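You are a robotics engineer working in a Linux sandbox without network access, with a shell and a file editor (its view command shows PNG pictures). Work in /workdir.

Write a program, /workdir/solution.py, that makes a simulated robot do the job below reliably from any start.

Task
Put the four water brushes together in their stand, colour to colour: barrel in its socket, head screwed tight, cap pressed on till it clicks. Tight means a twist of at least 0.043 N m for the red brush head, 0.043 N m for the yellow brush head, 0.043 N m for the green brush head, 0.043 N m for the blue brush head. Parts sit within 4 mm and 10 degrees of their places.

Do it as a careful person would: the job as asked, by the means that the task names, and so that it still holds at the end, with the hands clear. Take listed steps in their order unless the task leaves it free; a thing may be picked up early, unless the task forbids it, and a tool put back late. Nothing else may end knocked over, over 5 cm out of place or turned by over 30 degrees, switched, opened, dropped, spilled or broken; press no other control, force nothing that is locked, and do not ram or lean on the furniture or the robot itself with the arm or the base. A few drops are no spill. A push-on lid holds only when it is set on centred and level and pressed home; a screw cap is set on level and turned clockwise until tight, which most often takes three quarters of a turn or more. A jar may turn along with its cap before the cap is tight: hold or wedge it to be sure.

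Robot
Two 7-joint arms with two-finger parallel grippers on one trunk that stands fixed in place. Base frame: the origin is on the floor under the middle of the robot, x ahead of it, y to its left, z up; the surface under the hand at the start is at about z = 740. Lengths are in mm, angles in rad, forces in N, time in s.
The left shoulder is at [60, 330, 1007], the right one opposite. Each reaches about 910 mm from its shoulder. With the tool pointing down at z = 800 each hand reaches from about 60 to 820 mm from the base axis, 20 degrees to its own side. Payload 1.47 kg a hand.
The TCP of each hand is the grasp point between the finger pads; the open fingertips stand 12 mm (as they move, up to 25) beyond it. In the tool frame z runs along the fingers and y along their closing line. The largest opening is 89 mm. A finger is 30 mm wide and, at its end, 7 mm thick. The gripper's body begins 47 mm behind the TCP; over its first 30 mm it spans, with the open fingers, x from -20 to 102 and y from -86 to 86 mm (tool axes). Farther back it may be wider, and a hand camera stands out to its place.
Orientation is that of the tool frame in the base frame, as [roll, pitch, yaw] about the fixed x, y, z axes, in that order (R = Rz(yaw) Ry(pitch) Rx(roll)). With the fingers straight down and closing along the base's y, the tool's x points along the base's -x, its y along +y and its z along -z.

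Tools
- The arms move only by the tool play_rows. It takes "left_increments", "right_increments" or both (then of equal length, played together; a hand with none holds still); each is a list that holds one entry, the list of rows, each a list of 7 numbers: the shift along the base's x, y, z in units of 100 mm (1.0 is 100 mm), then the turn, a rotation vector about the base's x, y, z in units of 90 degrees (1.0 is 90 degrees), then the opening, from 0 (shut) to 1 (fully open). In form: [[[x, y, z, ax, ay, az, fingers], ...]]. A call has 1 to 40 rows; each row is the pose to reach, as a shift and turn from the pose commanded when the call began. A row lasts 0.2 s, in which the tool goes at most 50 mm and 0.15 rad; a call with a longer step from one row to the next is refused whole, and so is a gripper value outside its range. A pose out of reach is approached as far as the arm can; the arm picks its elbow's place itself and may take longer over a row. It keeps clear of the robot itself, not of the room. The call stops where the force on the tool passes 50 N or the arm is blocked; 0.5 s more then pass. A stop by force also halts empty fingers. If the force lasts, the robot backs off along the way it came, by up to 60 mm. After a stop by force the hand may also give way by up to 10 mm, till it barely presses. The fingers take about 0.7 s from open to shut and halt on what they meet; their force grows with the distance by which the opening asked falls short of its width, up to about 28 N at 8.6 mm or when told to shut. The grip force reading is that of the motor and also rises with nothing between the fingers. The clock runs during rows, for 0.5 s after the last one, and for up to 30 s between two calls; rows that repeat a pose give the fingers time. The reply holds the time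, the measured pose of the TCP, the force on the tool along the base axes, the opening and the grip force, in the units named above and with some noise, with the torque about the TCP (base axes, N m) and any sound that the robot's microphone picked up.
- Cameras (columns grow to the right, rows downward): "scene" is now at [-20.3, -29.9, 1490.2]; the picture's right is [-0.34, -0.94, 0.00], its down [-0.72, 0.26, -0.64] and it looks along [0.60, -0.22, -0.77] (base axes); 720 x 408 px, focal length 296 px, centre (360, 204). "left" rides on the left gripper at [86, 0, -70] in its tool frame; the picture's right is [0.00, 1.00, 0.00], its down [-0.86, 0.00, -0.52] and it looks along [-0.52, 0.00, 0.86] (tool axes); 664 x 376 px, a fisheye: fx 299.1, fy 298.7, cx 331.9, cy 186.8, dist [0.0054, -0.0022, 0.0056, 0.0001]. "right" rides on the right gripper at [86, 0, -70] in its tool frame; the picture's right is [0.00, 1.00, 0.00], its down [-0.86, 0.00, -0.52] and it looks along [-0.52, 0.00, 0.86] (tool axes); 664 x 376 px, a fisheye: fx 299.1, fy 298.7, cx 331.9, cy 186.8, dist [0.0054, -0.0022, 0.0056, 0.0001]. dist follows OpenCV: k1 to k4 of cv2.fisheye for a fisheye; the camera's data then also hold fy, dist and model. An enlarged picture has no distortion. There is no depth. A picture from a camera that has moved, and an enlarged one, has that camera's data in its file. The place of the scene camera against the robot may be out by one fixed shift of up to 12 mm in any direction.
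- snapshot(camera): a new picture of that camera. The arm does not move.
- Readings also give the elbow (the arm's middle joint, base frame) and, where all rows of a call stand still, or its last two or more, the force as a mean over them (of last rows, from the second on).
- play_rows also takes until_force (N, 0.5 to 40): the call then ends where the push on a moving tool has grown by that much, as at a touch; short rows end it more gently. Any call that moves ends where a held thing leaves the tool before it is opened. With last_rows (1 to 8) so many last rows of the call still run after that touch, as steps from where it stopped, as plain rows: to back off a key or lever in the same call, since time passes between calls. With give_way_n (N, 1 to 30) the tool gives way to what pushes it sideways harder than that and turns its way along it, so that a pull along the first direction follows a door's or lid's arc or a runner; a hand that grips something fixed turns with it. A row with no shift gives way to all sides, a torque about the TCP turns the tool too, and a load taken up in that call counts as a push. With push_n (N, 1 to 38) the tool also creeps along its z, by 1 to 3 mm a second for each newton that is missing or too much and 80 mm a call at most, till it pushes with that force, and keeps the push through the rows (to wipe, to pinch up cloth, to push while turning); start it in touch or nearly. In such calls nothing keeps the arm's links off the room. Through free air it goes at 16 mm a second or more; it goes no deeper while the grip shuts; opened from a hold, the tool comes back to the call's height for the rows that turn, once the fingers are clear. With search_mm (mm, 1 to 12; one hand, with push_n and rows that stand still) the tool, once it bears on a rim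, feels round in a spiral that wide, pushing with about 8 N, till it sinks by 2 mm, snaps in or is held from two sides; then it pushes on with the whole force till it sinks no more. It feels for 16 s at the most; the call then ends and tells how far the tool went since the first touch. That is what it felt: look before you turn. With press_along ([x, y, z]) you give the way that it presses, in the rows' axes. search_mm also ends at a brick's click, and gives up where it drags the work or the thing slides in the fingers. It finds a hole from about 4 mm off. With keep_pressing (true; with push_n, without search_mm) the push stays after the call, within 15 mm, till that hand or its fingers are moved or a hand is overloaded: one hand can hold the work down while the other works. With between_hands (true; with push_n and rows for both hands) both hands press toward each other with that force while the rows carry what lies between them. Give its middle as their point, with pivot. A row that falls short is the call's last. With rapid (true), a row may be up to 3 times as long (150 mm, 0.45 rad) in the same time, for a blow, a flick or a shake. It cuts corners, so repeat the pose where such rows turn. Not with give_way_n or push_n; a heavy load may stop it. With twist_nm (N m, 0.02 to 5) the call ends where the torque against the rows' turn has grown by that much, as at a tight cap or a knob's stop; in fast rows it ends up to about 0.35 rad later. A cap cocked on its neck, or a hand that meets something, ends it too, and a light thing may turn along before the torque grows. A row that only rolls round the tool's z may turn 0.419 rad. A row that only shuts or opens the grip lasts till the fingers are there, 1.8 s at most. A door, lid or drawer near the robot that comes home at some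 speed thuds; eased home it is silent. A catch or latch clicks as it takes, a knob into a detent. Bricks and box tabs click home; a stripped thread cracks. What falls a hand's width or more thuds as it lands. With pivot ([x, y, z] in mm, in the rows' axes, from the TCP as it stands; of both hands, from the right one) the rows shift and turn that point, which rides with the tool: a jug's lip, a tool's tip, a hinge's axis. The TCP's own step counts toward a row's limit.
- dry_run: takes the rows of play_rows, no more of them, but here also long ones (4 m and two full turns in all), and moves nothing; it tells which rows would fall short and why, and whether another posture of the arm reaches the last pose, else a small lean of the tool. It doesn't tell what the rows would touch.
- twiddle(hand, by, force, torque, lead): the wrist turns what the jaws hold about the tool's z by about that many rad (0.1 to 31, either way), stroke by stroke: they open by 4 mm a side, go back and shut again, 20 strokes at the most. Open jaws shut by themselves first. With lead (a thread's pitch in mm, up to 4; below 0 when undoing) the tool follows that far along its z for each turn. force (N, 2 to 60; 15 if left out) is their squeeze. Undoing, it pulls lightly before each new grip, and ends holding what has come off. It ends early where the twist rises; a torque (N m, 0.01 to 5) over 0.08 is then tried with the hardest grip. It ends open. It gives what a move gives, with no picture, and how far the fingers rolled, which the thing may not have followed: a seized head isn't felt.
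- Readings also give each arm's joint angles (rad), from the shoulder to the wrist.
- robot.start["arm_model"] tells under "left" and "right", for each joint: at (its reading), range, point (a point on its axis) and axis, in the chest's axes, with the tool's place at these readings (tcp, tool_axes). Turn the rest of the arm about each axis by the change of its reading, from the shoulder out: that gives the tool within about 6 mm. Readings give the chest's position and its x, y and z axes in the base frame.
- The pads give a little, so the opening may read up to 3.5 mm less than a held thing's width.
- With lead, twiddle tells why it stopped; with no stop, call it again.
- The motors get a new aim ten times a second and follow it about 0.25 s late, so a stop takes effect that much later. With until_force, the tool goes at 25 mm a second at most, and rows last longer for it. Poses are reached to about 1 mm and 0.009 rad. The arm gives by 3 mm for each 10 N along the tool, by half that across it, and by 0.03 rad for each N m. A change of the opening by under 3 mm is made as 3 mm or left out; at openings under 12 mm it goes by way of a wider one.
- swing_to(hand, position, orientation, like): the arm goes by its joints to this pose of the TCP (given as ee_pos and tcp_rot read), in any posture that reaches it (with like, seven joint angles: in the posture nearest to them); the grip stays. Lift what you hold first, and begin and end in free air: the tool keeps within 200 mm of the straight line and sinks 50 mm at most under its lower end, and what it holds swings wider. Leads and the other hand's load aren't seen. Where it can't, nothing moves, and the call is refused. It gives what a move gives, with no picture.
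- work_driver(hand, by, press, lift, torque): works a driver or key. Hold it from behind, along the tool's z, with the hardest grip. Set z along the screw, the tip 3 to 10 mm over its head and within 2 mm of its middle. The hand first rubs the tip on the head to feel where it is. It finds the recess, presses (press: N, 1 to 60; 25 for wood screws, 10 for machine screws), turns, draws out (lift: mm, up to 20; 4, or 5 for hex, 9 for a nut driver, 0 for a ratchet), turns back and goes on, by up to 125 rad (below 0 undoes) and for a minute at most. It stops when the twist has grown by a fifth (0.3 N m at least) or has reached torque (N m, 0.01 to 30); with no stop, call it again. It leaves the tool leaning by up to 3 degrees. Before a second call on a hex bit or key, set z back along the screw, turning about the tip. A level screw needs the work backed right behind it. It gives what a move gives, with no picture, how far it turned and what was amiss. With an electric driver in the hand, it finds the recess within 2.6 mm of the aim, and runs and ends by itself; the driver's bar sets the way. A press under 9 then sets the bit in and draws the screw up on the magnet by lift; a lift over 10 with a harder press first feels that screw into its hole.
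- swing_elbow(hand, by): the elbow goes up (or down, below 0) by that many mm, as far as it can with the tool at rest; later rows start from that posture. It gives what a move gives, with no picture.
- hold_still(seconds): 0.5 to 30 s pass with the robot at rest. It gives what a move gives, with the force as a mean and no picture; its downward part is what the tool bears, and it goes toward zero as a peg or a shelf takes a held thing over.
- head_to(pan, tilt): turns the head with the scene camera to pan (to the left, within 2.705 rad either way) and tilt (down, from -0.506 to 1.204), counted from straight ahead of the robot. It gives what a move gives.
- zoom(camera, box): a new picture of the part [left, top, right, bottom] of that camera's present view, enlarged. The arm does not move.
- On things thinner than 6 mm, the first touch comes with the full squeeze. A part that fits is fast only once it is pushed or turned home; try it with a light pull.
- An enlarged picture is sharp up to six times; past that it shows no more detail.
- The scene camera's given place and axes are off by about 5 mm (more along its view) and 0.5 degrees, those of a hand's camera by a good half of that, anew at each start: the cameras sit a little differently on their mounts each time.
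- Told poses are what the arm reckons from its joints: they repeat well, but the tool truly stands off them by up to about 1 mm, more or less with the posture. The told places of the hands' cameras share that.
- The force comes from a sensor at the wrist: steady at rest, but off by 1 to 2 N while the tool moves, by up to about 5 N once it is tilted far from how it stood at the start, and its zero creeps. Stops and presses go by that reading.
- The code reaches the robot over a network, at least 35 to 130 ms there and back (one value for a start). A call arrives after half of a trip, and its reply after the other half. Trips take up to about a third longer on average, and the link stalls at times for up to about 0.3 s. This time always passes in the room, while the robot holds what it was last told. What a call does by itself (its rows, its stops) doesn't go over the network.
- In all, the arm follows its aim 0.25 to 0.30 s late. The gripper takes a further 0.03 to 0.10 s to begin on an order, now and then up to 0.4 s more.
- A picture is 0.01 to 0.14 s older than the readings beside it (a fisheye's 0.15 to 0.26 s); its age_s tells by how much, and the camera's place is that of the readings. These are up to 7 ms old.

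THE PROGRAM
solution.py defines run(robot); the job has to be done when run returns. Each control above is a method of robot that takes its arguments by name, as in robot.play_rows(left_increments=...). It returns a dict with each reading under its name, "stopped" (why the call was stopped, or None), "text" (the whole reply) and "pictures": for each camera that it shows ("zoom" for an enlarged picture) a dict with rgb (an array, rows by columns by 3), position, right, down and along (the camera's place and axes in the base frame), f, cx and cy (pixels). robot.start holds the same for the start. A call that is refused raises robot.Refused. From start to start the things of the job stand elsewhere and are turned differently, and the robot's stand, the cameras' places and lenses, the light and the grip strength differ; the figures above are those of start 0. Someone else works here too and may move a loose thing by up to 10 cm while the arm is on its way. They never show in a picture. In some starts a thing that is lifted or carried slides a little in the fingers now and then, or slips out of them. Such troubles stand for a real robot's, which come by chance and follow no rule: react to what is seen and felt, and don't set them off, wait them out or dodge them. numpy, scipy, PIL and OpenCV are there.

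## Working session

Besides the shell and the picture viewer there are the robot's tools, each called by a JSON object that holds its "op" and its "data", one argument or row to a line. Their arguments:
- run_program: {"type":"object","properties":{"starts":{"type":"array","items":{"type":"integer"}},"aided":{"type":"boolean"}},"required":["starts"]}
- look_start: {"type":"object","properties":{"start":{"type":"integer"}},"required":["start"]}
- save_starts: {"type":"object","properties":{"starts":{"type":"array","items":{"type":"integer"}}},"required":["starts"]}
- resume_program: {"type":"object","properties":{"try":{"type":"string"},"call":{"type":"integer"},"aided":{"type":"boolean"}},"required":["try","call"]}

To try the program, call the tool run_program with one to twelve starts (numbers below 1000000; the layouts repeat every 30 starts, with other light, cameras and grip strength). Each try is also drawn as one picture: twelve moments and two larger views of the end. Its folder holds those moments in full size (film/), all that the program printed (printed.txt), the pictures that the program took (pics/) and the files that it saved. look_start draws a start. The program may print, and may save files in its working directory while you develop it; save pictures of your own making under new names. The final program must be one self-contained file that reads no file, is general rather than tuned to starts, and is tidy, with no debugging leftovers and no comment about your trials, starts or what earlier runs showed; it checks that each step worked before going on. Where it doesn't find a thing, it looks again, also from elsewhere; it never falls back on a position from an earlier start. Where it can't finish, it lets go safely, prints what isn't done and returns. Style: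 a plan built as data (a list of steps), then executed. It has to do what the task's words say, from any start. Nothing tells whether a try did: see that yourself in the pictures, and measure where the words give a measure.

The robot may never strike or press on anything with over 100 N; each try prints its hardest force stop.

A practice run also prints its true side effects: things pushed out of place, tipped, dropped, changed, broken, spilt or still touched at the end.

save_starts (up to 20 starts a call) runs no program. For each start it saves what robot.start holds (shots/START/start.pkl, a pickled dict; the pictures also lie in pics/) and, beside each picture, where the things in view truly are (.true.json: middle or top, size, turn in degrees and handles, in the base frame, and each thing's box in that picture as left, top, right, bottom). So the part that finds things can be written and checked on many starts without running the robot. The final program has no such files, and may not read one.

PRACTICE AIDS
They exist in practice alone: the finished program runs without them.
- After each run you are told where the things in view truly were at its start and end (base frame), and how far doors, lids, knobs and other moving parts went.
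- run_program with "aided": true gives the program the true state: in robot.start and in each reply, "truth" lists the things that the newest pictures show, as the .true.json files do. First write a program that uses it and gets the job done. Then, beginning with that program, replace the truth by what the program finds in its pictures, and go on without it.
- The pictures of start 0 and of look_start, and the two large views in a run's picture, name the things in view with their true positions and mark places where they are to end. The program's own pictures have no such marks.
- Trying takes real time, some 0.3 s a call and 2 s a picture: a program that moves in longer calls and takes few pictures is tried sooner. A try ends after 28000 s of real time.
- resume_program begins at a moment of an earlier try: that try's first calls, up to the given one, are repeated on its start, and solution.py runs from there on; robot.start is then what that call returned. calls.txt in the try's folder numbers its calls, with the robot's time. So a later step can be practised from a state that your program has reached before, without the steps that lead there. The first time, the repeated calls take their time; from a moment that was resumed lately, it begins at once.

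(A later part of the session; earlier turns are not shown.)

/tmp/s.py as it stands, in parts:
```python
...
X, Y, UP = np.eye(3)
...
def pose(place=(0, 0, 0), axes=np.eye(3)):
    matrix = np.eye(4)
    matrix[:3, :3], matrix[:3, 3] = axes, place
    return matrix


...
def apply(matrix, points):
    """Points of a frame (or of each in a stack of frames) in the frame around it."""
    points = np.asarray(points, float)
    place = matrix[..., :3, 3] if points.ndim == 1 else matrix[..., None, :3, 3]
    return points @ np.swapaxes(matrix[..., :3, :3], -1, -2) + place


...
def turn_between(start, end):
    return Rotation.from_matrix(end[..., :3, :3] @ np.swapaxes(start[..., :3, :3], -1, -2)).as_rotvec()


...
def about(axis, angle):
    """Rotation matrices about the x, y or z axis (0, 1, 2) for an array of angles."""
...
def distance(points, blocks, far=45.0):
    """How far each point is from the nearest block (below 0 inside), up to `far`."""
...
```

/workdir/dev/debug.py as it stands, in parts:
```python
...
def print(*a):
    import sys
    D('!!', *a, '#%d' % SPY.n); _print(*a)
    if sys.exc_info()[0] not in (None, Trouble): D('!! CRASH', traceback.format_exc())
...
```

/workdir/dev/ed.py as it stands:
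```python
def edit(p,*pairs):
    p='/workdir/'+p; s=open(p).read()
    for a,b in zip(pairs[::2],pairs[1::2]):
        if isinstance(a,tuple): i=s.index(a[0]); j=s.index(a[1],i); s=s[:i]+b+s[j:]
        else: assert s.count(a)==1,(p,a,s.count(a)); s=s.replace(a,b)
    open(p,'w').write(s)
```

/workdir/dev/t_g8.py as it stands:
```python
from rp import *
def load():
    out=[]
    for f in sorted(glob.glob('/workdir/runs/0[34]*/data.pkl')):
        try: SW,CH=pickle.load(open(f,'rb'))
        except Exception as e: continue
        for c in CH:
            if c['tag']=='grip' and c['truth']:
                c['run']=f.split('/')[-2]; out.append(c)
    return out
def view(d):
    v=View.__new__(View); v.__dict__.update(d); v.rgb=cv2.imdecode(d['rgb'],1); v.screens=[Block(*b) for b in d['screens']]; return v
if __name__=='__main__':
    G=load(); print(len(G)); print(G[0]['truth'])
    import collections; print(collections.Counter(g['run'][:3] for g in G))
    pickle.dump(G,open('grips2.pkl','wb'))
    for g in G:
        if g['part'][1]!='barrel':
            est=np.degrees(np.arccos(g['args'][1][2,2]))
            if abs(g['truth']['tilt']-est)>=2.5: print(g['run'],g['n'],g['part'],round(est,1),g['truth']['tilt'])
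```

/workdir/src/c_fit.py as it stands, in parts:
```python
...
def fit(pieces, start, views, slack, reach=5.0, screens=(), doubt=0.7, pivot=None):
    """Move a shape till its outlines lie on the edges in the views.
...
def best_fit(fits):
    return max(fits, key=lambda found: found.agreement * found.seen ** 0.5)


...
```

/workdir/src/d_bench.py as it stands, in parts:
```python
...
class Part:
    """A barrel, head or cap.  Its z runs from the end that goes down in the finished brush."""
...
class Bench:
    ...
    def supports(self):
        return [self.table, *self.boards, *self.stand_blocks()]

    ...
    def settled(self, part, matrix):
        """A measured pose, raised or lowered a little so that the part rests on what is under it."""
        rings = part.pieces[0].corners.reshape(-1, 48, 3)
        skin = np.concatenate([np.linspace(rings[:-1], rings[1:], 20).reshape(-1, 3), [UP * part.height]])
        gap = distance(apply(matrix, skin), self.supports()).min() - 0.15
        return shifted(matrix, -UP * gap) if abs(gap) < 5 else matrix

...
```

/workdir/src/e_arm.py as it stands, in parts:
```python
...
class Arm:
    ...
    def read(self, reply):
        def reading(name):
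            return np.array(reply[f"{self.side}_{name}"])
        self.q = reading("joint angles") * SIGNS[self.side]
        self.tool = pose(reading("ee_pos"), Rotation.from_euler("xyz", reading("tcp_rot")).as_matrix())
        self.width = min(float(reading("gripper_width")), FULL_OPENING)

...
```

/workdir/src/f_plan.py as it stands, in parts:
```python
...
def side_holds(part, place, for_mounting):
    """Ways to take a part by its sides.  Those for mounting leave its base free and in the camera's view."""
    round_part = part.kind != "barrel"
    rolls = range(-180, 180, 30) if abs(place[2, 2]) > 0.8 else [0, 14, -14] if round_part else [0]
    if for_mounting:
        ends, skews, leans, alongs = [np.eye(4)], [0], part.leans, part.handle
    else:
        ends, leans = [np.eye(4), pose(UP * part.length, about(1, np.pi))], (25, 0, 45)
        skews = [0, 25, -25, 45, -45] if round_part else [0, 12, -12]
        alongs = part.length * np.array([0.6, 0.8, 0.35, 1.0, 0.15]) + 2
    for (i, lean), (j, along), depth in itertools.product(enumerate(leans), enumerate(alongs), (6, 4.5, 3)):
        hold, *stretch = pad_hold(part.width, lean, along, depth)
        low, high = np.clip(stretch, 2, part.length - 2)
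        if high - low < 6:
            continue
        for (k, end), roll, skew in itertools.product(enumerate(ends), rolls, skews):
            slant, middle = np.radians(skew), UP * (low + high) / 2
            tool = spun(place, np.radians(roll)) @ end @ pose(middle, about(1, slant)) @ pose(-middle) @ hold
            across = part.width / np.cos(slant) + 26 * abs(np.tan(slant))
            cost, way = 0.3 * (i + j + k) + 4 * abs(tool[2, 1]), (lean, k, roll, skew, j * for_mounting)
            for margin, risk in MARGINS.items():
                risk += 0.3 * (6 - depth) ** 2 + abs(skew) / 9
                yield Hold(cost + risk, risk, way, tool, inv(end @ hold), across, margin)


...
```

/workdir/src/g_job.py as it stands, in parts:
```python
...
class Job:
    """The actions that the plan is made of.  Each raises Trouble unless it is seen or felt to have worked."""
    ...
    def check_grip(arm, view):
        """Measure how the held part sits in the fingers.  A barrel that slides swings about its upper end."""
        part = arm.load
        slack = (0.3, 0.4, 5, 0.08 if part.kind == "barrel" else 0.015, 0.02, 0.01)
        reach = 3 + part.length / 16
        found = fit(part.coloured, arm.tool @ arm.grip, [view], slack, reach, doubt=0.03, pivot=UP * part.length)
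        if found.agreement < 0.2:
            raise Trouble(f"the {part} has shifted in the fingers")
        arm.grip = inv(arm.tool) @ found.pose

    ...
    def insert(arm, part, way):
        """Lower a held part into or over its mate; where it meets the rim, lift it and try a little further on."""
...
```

```bash
cd /workdir/dev; cat > t_g9.py <<'E'
from t_g8 import *
G=pickle.load(open('grips2.pkl','rb'))
G=[g for g in G if g['part'][1]!='barrel' and g['run'][:3] in('038','042')]
k=int(sys.argv[1]); res=[]
for g in G[k::2]:
    part=Part(*g['part']); M=g['args'][1]; v=view(g['args'][2][0]); g0=v.gains
    r=dict(run=g['run'],n=g['n'],part=g['part'],tilt=g['truth']['tilt'])
    reach=3+part.length/16
    for name,gain in(('b',1),('x3',3)):
        v.gains=g0*gain
        f=fit(part.coloured,M,[v],(0.3,0.4,5,0.015,0.02,0.01),reach,doubt=0.03,pivot=UP*part.length)
        r[name]=(f.agreement,(inv(M)@f.pose)[:3,3])
        alts=[]
        for t in(-0.15,0,0.15):
            c=UP*part.length*0.6
            f=fit(part.coloured,M@pose(c,about(1,t))@pose(-c),[v],(0.5,0.4,5,0.015,0.1,0.01),reach,doubt=0.03)
            alts.append((f.agreement,np.degrees(turn_between(np.eye(4),inv(M)@f.pose))[1]))
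        r[name+'alt']=max(alts)
    res.append(r)
pickle.dump(res,open(f'g9_{k}.pkl','wb'))
E
(python3 t_g9.py 0 & python3 t_g9.py 1; wait); python3 - <<'E'
import pickle,numpy as np
R=sum((pickle.load(open(f'/workdir/dev/g9_{k}.pkl','rb')) for k in(0,1)),[])
for kind in('head','cap'):
    S=[r for r in R if r['part'][1]==kind]
    for nm in('b','x3'):
        print(kind,nm,len(S),np.percentile([r[nm][0] for r in S],[0,1,5,25,50,75]).round(2),'alt tilt',np.percentile([abs(r[nm+'alt'][1]) for r in S],[50,90,99,100]).round(1))
for r in sorted(R,key=lambda r:(r['run'],r['n'])):
    if r['tilt']>=5 or r['b'][0]<0.3 or r['x3'][0]<0.3 or abs(r['x3alt'][1])>3 or abs(r['balt'][1])>3:
        print(r['run'],r['n'],r['part'],'tilt',r['tilt'],'b %.2f alt %.2f %.1f | x3 %.2f alt %.2f %.1f'%(r['b'][0],*r['balt'],r['x3'][0],*r['x3alt']))
E
```

```text
head b 178 [0.11 0.24 0.29 0.33 0.39 0.49] alt tilt [0.2 0.9 7.9 9. ]
head x3 178 [0.22 0.25 0.28 0.33 0.4  0.49] alt tilt [0.3 1.1 8.4 8.5]
cap b 180 [0.18 0.29 0.39 0.55 0.64 0.75] alt tilt [0.6 2.6 7.2 8.6]
cap x3 180 [0.18 0.29 0.39 0.55 0.65 0.75] alt tilt [0.7 2.6 6.2 8.6]
038_start0 284 ('yellow', 'head') tilt 0 b 0.31 alt 0.31 0.2 | x3 0.25 alt 0.28 -6.8
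038_start0 286 ('yellow', 'head') tilt 0 b 0.26 alt 0.31 -0.3 | x3 0.28 alt 0.32 -1.3
038_start17 298 ('yellow', 'head') tilt 1 b 0.33 alt 0.33 -0.1 | x3 0.26 alt 0.30 -0.0
038_start17 509 ('red', 'cap') tilt 1 b 0.52 alt 0.64 3.2 | x3 0.52 alt 0.64 3.2
038_start21 300 ('red', 'head') tilt 2 b 0.33 alt 0.33 -0.1 | x3 0.29 alt 0.24 0.4
038_start21 662 ('green', 'cap') tilt 0 b 0.34 alt 0.37 -5.6 | x3 0.39 alt 0.41 -5.6
038_start23 199 ('red', 'head') tilt 2 b 0.28 alt 0.31 -0.3 | x3 0.28 alt 0.31 -0.3
038_start25 300 ('yellow', 'head') tilt 1 b 0.33 alt 0.33 -0.5 | x3 0.40 alt 0.27 8.4
038_start25 302 ('yellow', 'head') tilt 1 b 0.37 alt 0.37 0.5 | x3 0.28 alt 0.28 0.1
038_start27 342 ('red', 'head') tilt 1 b 0.31 alt 0.32 7.7 | x3 0.31 alt 0.32 7.7
038_start28 244 ('red', 'head') tilt 1 b 0.27 alt 0.27 0.2 | x3 0.32 alt 0.32 0.1
038_start8 315 ('yellow', 'head') tilt 1 b 0.27 alt 0.31 -7.5 | x3 0.27 alt 0.31 -7.6
038_start8 394 ('green', 'head') tilt 3 b 0.30 alt 0.30 -0.0 | x3 0.30 alt 0.30 -0.0
042_start31 163 ('red', 'head') tilt 5 b 0.41 alt 0.42 0.7 | x3 0.41 alt 0.42 0.7
042_start31 602 ('yellow', 'cap') tilt 1 b 0.38 alt 0.38 -0.1 | x3 0.43 alt 0.47 4.8
042_start31 643 ('green', 'cap') tilt 0 b 0.34 alt 0.35 5.2 | x3 0.34 alt 0.44 5.2
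042_start31 679 ('blue', 'cap') tilt 1 b 0.32 alt 0.43 6.9 | x3 0.36 alt 0.38 2.2
042_start32 267 ('yellow', 'head') tilt 1 b 0.30 alt 0.30 -0.3 | x3 0.30 alt 0.30 -0.3
042_start32 412 ('blue', 'head') tilt 2 b 0.42 alt 0.41 -5.0 | x3 0.45 alt 0.50 -1.0
042_start32 469 ('red', 'cap') tilt 8 b 0.68 alt 0.68 0.0 | x3 0.68 alt 0.68 0.0
042_start32 471 ('red', 'cap') tilt 8 b 0.67 alt 0.67 0.2 | x3 0.67 alt 0.67 0.2
042_start33 345 ('green', 'head') tilt 1 b 0.41 alt 0.42 0.0 | x3 0.22 alt 0.25 8.4
042_start33 686 ('blue', 'cap') tilt 0 b 0.64 alt 0.61 5.7 | x3 0.63 alt 0.66 5.3
042_start33 688 ('blue', 'cap') tilt 0 b 0.62 alt 0.67 5.2 | x3 0.62 alt 0.67 5.2
042_start34 367 ('yellow', 'head') tilt 6 b 0.11 alt 0.28 9.0 | x3 0.28 alt 0.27 0.1
042_start34 369 ('yellow', 'head') tilt 6 b 0.19 alt 0.32 8.6 | x3 0.28 alt 0.35 1.6
042_start34 745 ('red', 'cap') tilt 2 b 0.50 alt 0.70 -3.4 | x3 0.50 alt 0.70 -3.4
042_start34 869 ('green', 'cap') tilt 0 b 0.43 alt 0.54 -4.1 | x3 0.43 alt 0.53 -4.0
042_start34 904 ('blue', 'cap') tilt 1 b 0.40 alt 0.46 -4.6 | x3 0.42 alt 0.48 -4.8
042_start36 257 ('yellow', 'head') tilt 2 b 0.30 alt 0.30 0.2 | x3 0.35 alt 0.36 -0.0
042_start37 248 ('yellow', 'head') tilt 1 b 0.29 alt 0.31 0.3 | x3 0.42 alt 0.42 0.2
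042_start37 250 ('yellow', 'head') tilt 1 b 0.31 alt 0.36 0.3 | x3 0.32 alt 0.27 7.8
042_start37 607 ('blue', 'cap') tilt 1 b 0.56 alt 0.59 6.1 | x3 0.58 alt 0.65 -4.6
042_start41 774 ('green', 'cap') tilt 0 b 0.46 alt 0.56 -4.5 | x3 0.42 alt 0.51 -4.7
042_start42 262 ('red', 'head') tilt 4 b 0.29 alt 0.29 -0.2 | x3 0.30 alt 0.34 -0.7
042_start42 635 ('green', 'cap') tilt 10 b 0.19 alt 0.75 8.2 | x3 0.19 alt 0.75 8.2
042_start42 637 ('green', 'cap') tilt 10 b 0.18 alt 0.78 8.6 | x3 0.18 alt 0.77 8.6
042_start43 299 ('yellow', 'head') tilt 1 b 0.30 alt 0.29 -0.3 | x3 0.27 alt 0.29 -8.5
042_start43 530 ('blue', 'head') tilt 2 b 0.29 alt 0.29 0.1 | x3 0.38 alt 0.38 -0.1
```

```bash
cd /workdir; python3 - <<'E'
import re,glob,numpy as np
rows=[]
for f in sorted(glob.glob('runs/038_*/debug.txt')+glob.glob('runs/042_*/debug.txt')):
    L=open(f).read().split('\n')
    for i,l in enumerate(L):
        m=re.match(r'  loose (\w+) (\w+) ag ([\d.]+).*err \[(.*?)\] tilt (\d+)/(\d+)',l)
        if m:
            e=np.array([float(x) for x in m[4].split()])
            if np.abs(e).max()<10: rows.append((f.split('/')[1],m[1],m[2],e,int(m[5]),int(m[6]),L[i+1][:70]))
for k in('barrel','head','cap'):
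    z=np.array([r[3][2] for r in rows if r[2]==k]); print(k,len(z),np.percentile(z,[0,5,50,95,100]).round(1))
for r in rows:
    if abs(r[3][2])>=1.6: print(*r)
E
```

```text
barrel 126 [-0.1  0.   0.1  0.4  0.6]
head 151 [-0.9 -0.4  0.4  0.7  7.9]
cap 136 [-1.5 -0.6  0.2  1.1  2.3]
038_start21 red cap [0.1 0.7 2.3] 90 90   pick red cap left (0, 1, 0, 0, 0) m4.5 cost 1.5  cpu 0.35
042_start32 blue cap [ 0.9 -0.2  2. ] 86 90   pick blue cap right (45, -90) m4.5 cost 3.0  cpu 1.36
042_start41 yellow head [8.2 1.5 7.9] 104 103   took False w 28.80 F [-0.5  0.2 -0.1] off [11.2 78.9 90.6]
042_start42 green cap [ 1.5 -0.2  2.3] 90 90   pick green cap right (35, 0, 14, 0, 0) m4.5 cost 5.8 M cpu 1.83
042_start43 red cap [ 0.2 -0.1  1.7] 90 90   pick red cap right (25, 1, 0, 0, 0) m2 cost 3.3  cpu 1.22
```

```bash
cd /workdir; cp -r src src_ctx8; python3 - <<'E'
import sys; sys.path.insert(0,'dev')
from ed import edit
edit('src/d_bench.py',
'''so that the part rests on what is under it."""''','''so that the part rests on what is under it, not beside it."""''',
'''        gap = distance(apply(matrix, skin), self.supports()).min() - 0.15
''','''        cores = [one._replace(half=np.maximum(one.half - [2.5, 2.5, 0], 0)) for one in self.supports()]
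        gap = distance(apply(matrix, skin), cores).min() - 0.15
''')
edit('src/f_plan.py',
'''        ends, skews, leans, alongs = [np.eye(4)], [0], part.leans, part.handle
''','''        ends, skews, leans, alongs, depths = [np.eye(4)], [0], part.leans, part.handle, (6, 4.5)
''',
'''        ends, leans = [np.eye(4), pose(UP * part.length, about(1, np.pi))], (25, 0, 45)
''','''        ends, leans, depths = [np.eye(4), pose(UP * part.length, about(1, np.pi))], (25, 0, 45), (6, 4.5, 3)
''',
'enumerate(alongs), (6, 4.5, 3)):','enumerate(alongs), depths):')
edit('src/g_job.py',
'''        reach = 3 + part.length / 16
        found = fit(part.coloured, arm.tool @ arm.grip, [view], slack, reach, doubt=0.03, pivot=UP * part.length)
        if found.agreement < 0.2:
''','''        held, reach, pinch = arm.tool @ arm.grip, 3 + part.length / 16, 0.6 * part.length * UP
        askew = best_fit([fit(part.coloured, held @ pose(pinch, about(1, angle)) @ pose(-pinch), [view],
                              (0.5, 0.4, 5, 0.015, 0.1, 0.01), reach, doubt=0.03) for angle in (-0.15, 0.15)])
        found = fit(part.coloured, held, [view], slack, reach, doubt=0.03, pivot=UP * part.length)
        if found.agreement < max(0.2, askew.agreement - 0.25):
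''')
E
cd dev; cat > t_g10.py <<'E'
from t_g8 import *
G=pickle.load(open('grips2.pkl','rb'))
k=int(sys.argv[1]); n=0
class A: pass
for g in [g for g in G if g['run'][:3] in('036','038','042')][k::2]:
    a=A(); a.load=Part(*g['part']); a.tool=np.eye(4); a.grip=g['args'][1]; n+=1
    try: Job.check_grip(a,view(g['args'][2][0]))
    except Trouble as t: print(g['run'],g['n'],t,g['truth']['tilt'])
print(n)
E
(python3 t_g10.py 0 & python3 t_g10.py 1; wait)
```

```text
036_start8 66 the red barrel has shifted in the fingers 1
042_start34 369 the yellow head has shifted in the fingers 6
042_start42 637 the green cap has shifted in the fingers 10
423
036_start23 67 the red barrel has shifted in the fingers 2
042_start34 367 the yellow head has shifted in the fingers 6
042_start42 635 the green cap has shifted in the fingers 10
422
```

```bash
cd /workdir/dev; cat > t_g11.py <<'E'
from t_g8 import *
G=pickle.load(open('grips2.pkl','rb'))
for g in G:
    if (g['run'],g['n']) in(('036_start8',66),('036_start23',67),('036_start8',68),('036_start23',69)):
        part=Part(*g['part']); held=g['args'][1]; v=view(g['args'][2][0]); reach=9; pinch=0.6*96*UP
        fs=[fit(part.coloured, held @ pose(pinch, about(1, angle)) @ pose(-pinch), [v],(0.5, 0.4, 5, 0.015, 0.1, 0.01), reach, doubt=0.03) for angle in (-0.15, 0.15)]
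        fs+=[fit(part.coloured, held, [v],(0.3, 0.4, 5, 0.08, 0.02, 0.01), reach, doubt=0.03,pivot=96*UP)]
        for f in fs: d=inv(held)@f.pose; print(g['run'],g['n'],round(f.agreement,2),d[:3,3],np.degrees(turn_between(np.eye(4),d)),apply(f.pose,UP*part.height/2)-g['truth']['centre'])
E
python3 t_g11.py; grep -n -A7 "stand the red barrel" ../runs/036_start8/debug.txt | head -24 | cut -c1-150
```

```text
036_start23 67 0.47 [-0.27 -0.11 -0.47] [-0.08  1.38 -0.07] [-0.17 -1.5  -1.45]
036_start23 67 0.97 [ 0.39  0.1  -0.69] [ 0.08 -1.62  0.08] [-0.2   0.53 -1.68]
036_start23 67 0.64 [-0.11 -0.13 -0.64] [-0.08  0.05 -0.  ] [-0.24 -0.48 -1.6 ]
036_start8 66 0.98 [-0.26 -0.06  0.12] [-0.05  1.34 -0.02] [-0.02  1.8  -2.07]
036_start8 66 0.6 [ 0.13 -0.15  0.22] [-0.13 -0.34  0.03] [-1.13  1.8  -1.96]
036_start8 66 0.72 [ 0.28 -0.23  0.13] [-0.14 -0.14 -0.  ] [-0.81  1.72 -2.05]
4:stand the red barrel #24 t 25.90
5-  pick red barrel right (0, 0, 0, 0, 0) m4.5 cost 0.4  cpu 0.25
6-  loose red barrel ag 0.93 rev 0.82 white 0.20 -0.40 moved [ 2.7  0.3 -0.2] err [ 0.5 -0.2  0.1] tilt 90/90
7-  pick red barrel right (0, 0, 0, 0, 0) m4.5 cost 0.4  cpu 0.24
8-  took True w 20.00 F [ 0.1  0.8 -0.3] off [ 0.1  0.2 -0.1]
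9-  lay down red barrel #37
10-  pick red barrel right (35, 0, 0, 0, 0) m4.5 cost 1.7 M cpu 0.61
11-  loose red barrel ag 0.89 rev 0.78 white 0.60 -0.13 moved [ 0.1 -1.6  0.1] err [-0.4  0.5  0.1] tilt 90/90
```

```bash
cd /workdir; python3 - <<'E'
import sys; sys.path.insert(0,'dev')
from ed import edit
edit('src/g_job.py',
'''        if found.agreement < max(0.2, askew.agreement - 0.25):
''','''        found = askew if askew.agreement > found.agreement + 0.25 else found
        if found.agreement < 0.2 or abs(found.pose[:3, 2] @ arm.tool[:3, 1]) > 0.07:
''')
E
sed -n '/def check_grip/,/# Handling/p' src/g_job.py; cd dev; sed -i 's/a.tool=np.eye(4); a.grip=g\[.args.\]\[1\]/M=g["args"][1]; a.tool=pose(M[:3,3],frame(M[:3,1],M[:3,2])); a.grip=inv(a.tool)@M/' t_g10.py; (python3 t_g10.py 0 & python3 t_g10.py 1; wait); cd ..; cat src/*.py dev/debug.py > solution.py
```

```text
    def check_grip(arm, view):
        """Measure how the held part sits in the fingers.  A barrel that slides swings about its upper end."""
        part = arm.load
        slack = (0.3, 0.4, 5, 0.08 if part.kind == "barrel" else 0.015, 0.02, 0.01)
        held, reach, pinch = arm.tool @ arm.grip, 3 + part.length / 16, 0.6 * part.length * UP
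        askew = best_fit([fit(part.coloured, held @ pose(pinch, about(1, angle)) @ pose(-pinch), [view],
                              (0.5, 0.4, 5, 0.015, 0.1, 0.01), reach, doubt=0.03) for angle in (-0.15, 0.15)])
        found = fit(part.coloured, held, [view], slack, reach, doubt=0.03, pivot=UP * part.length)
        found = askew if askew.agreement > found.agreement + 0.25 else found
        if found.agreement < 0.2 or abs(found.pose[:3, 2] @ arm.tool[:3, 1]) > 0.07:
            raise Trouble(f"the {part} has shifted in the fingers")
        arm.grip = inv(arm.tool) @ found.pose

    # Handling
042_start34 367 the yellow head has shifted in the fingers 6
042_start42 635 the green cap has shifted in the fingers 10
422
042_start34 369 the yellow head has shifted in the fingers 6
042_start42 637 the green cap has shifted in the fingers 10
423
```

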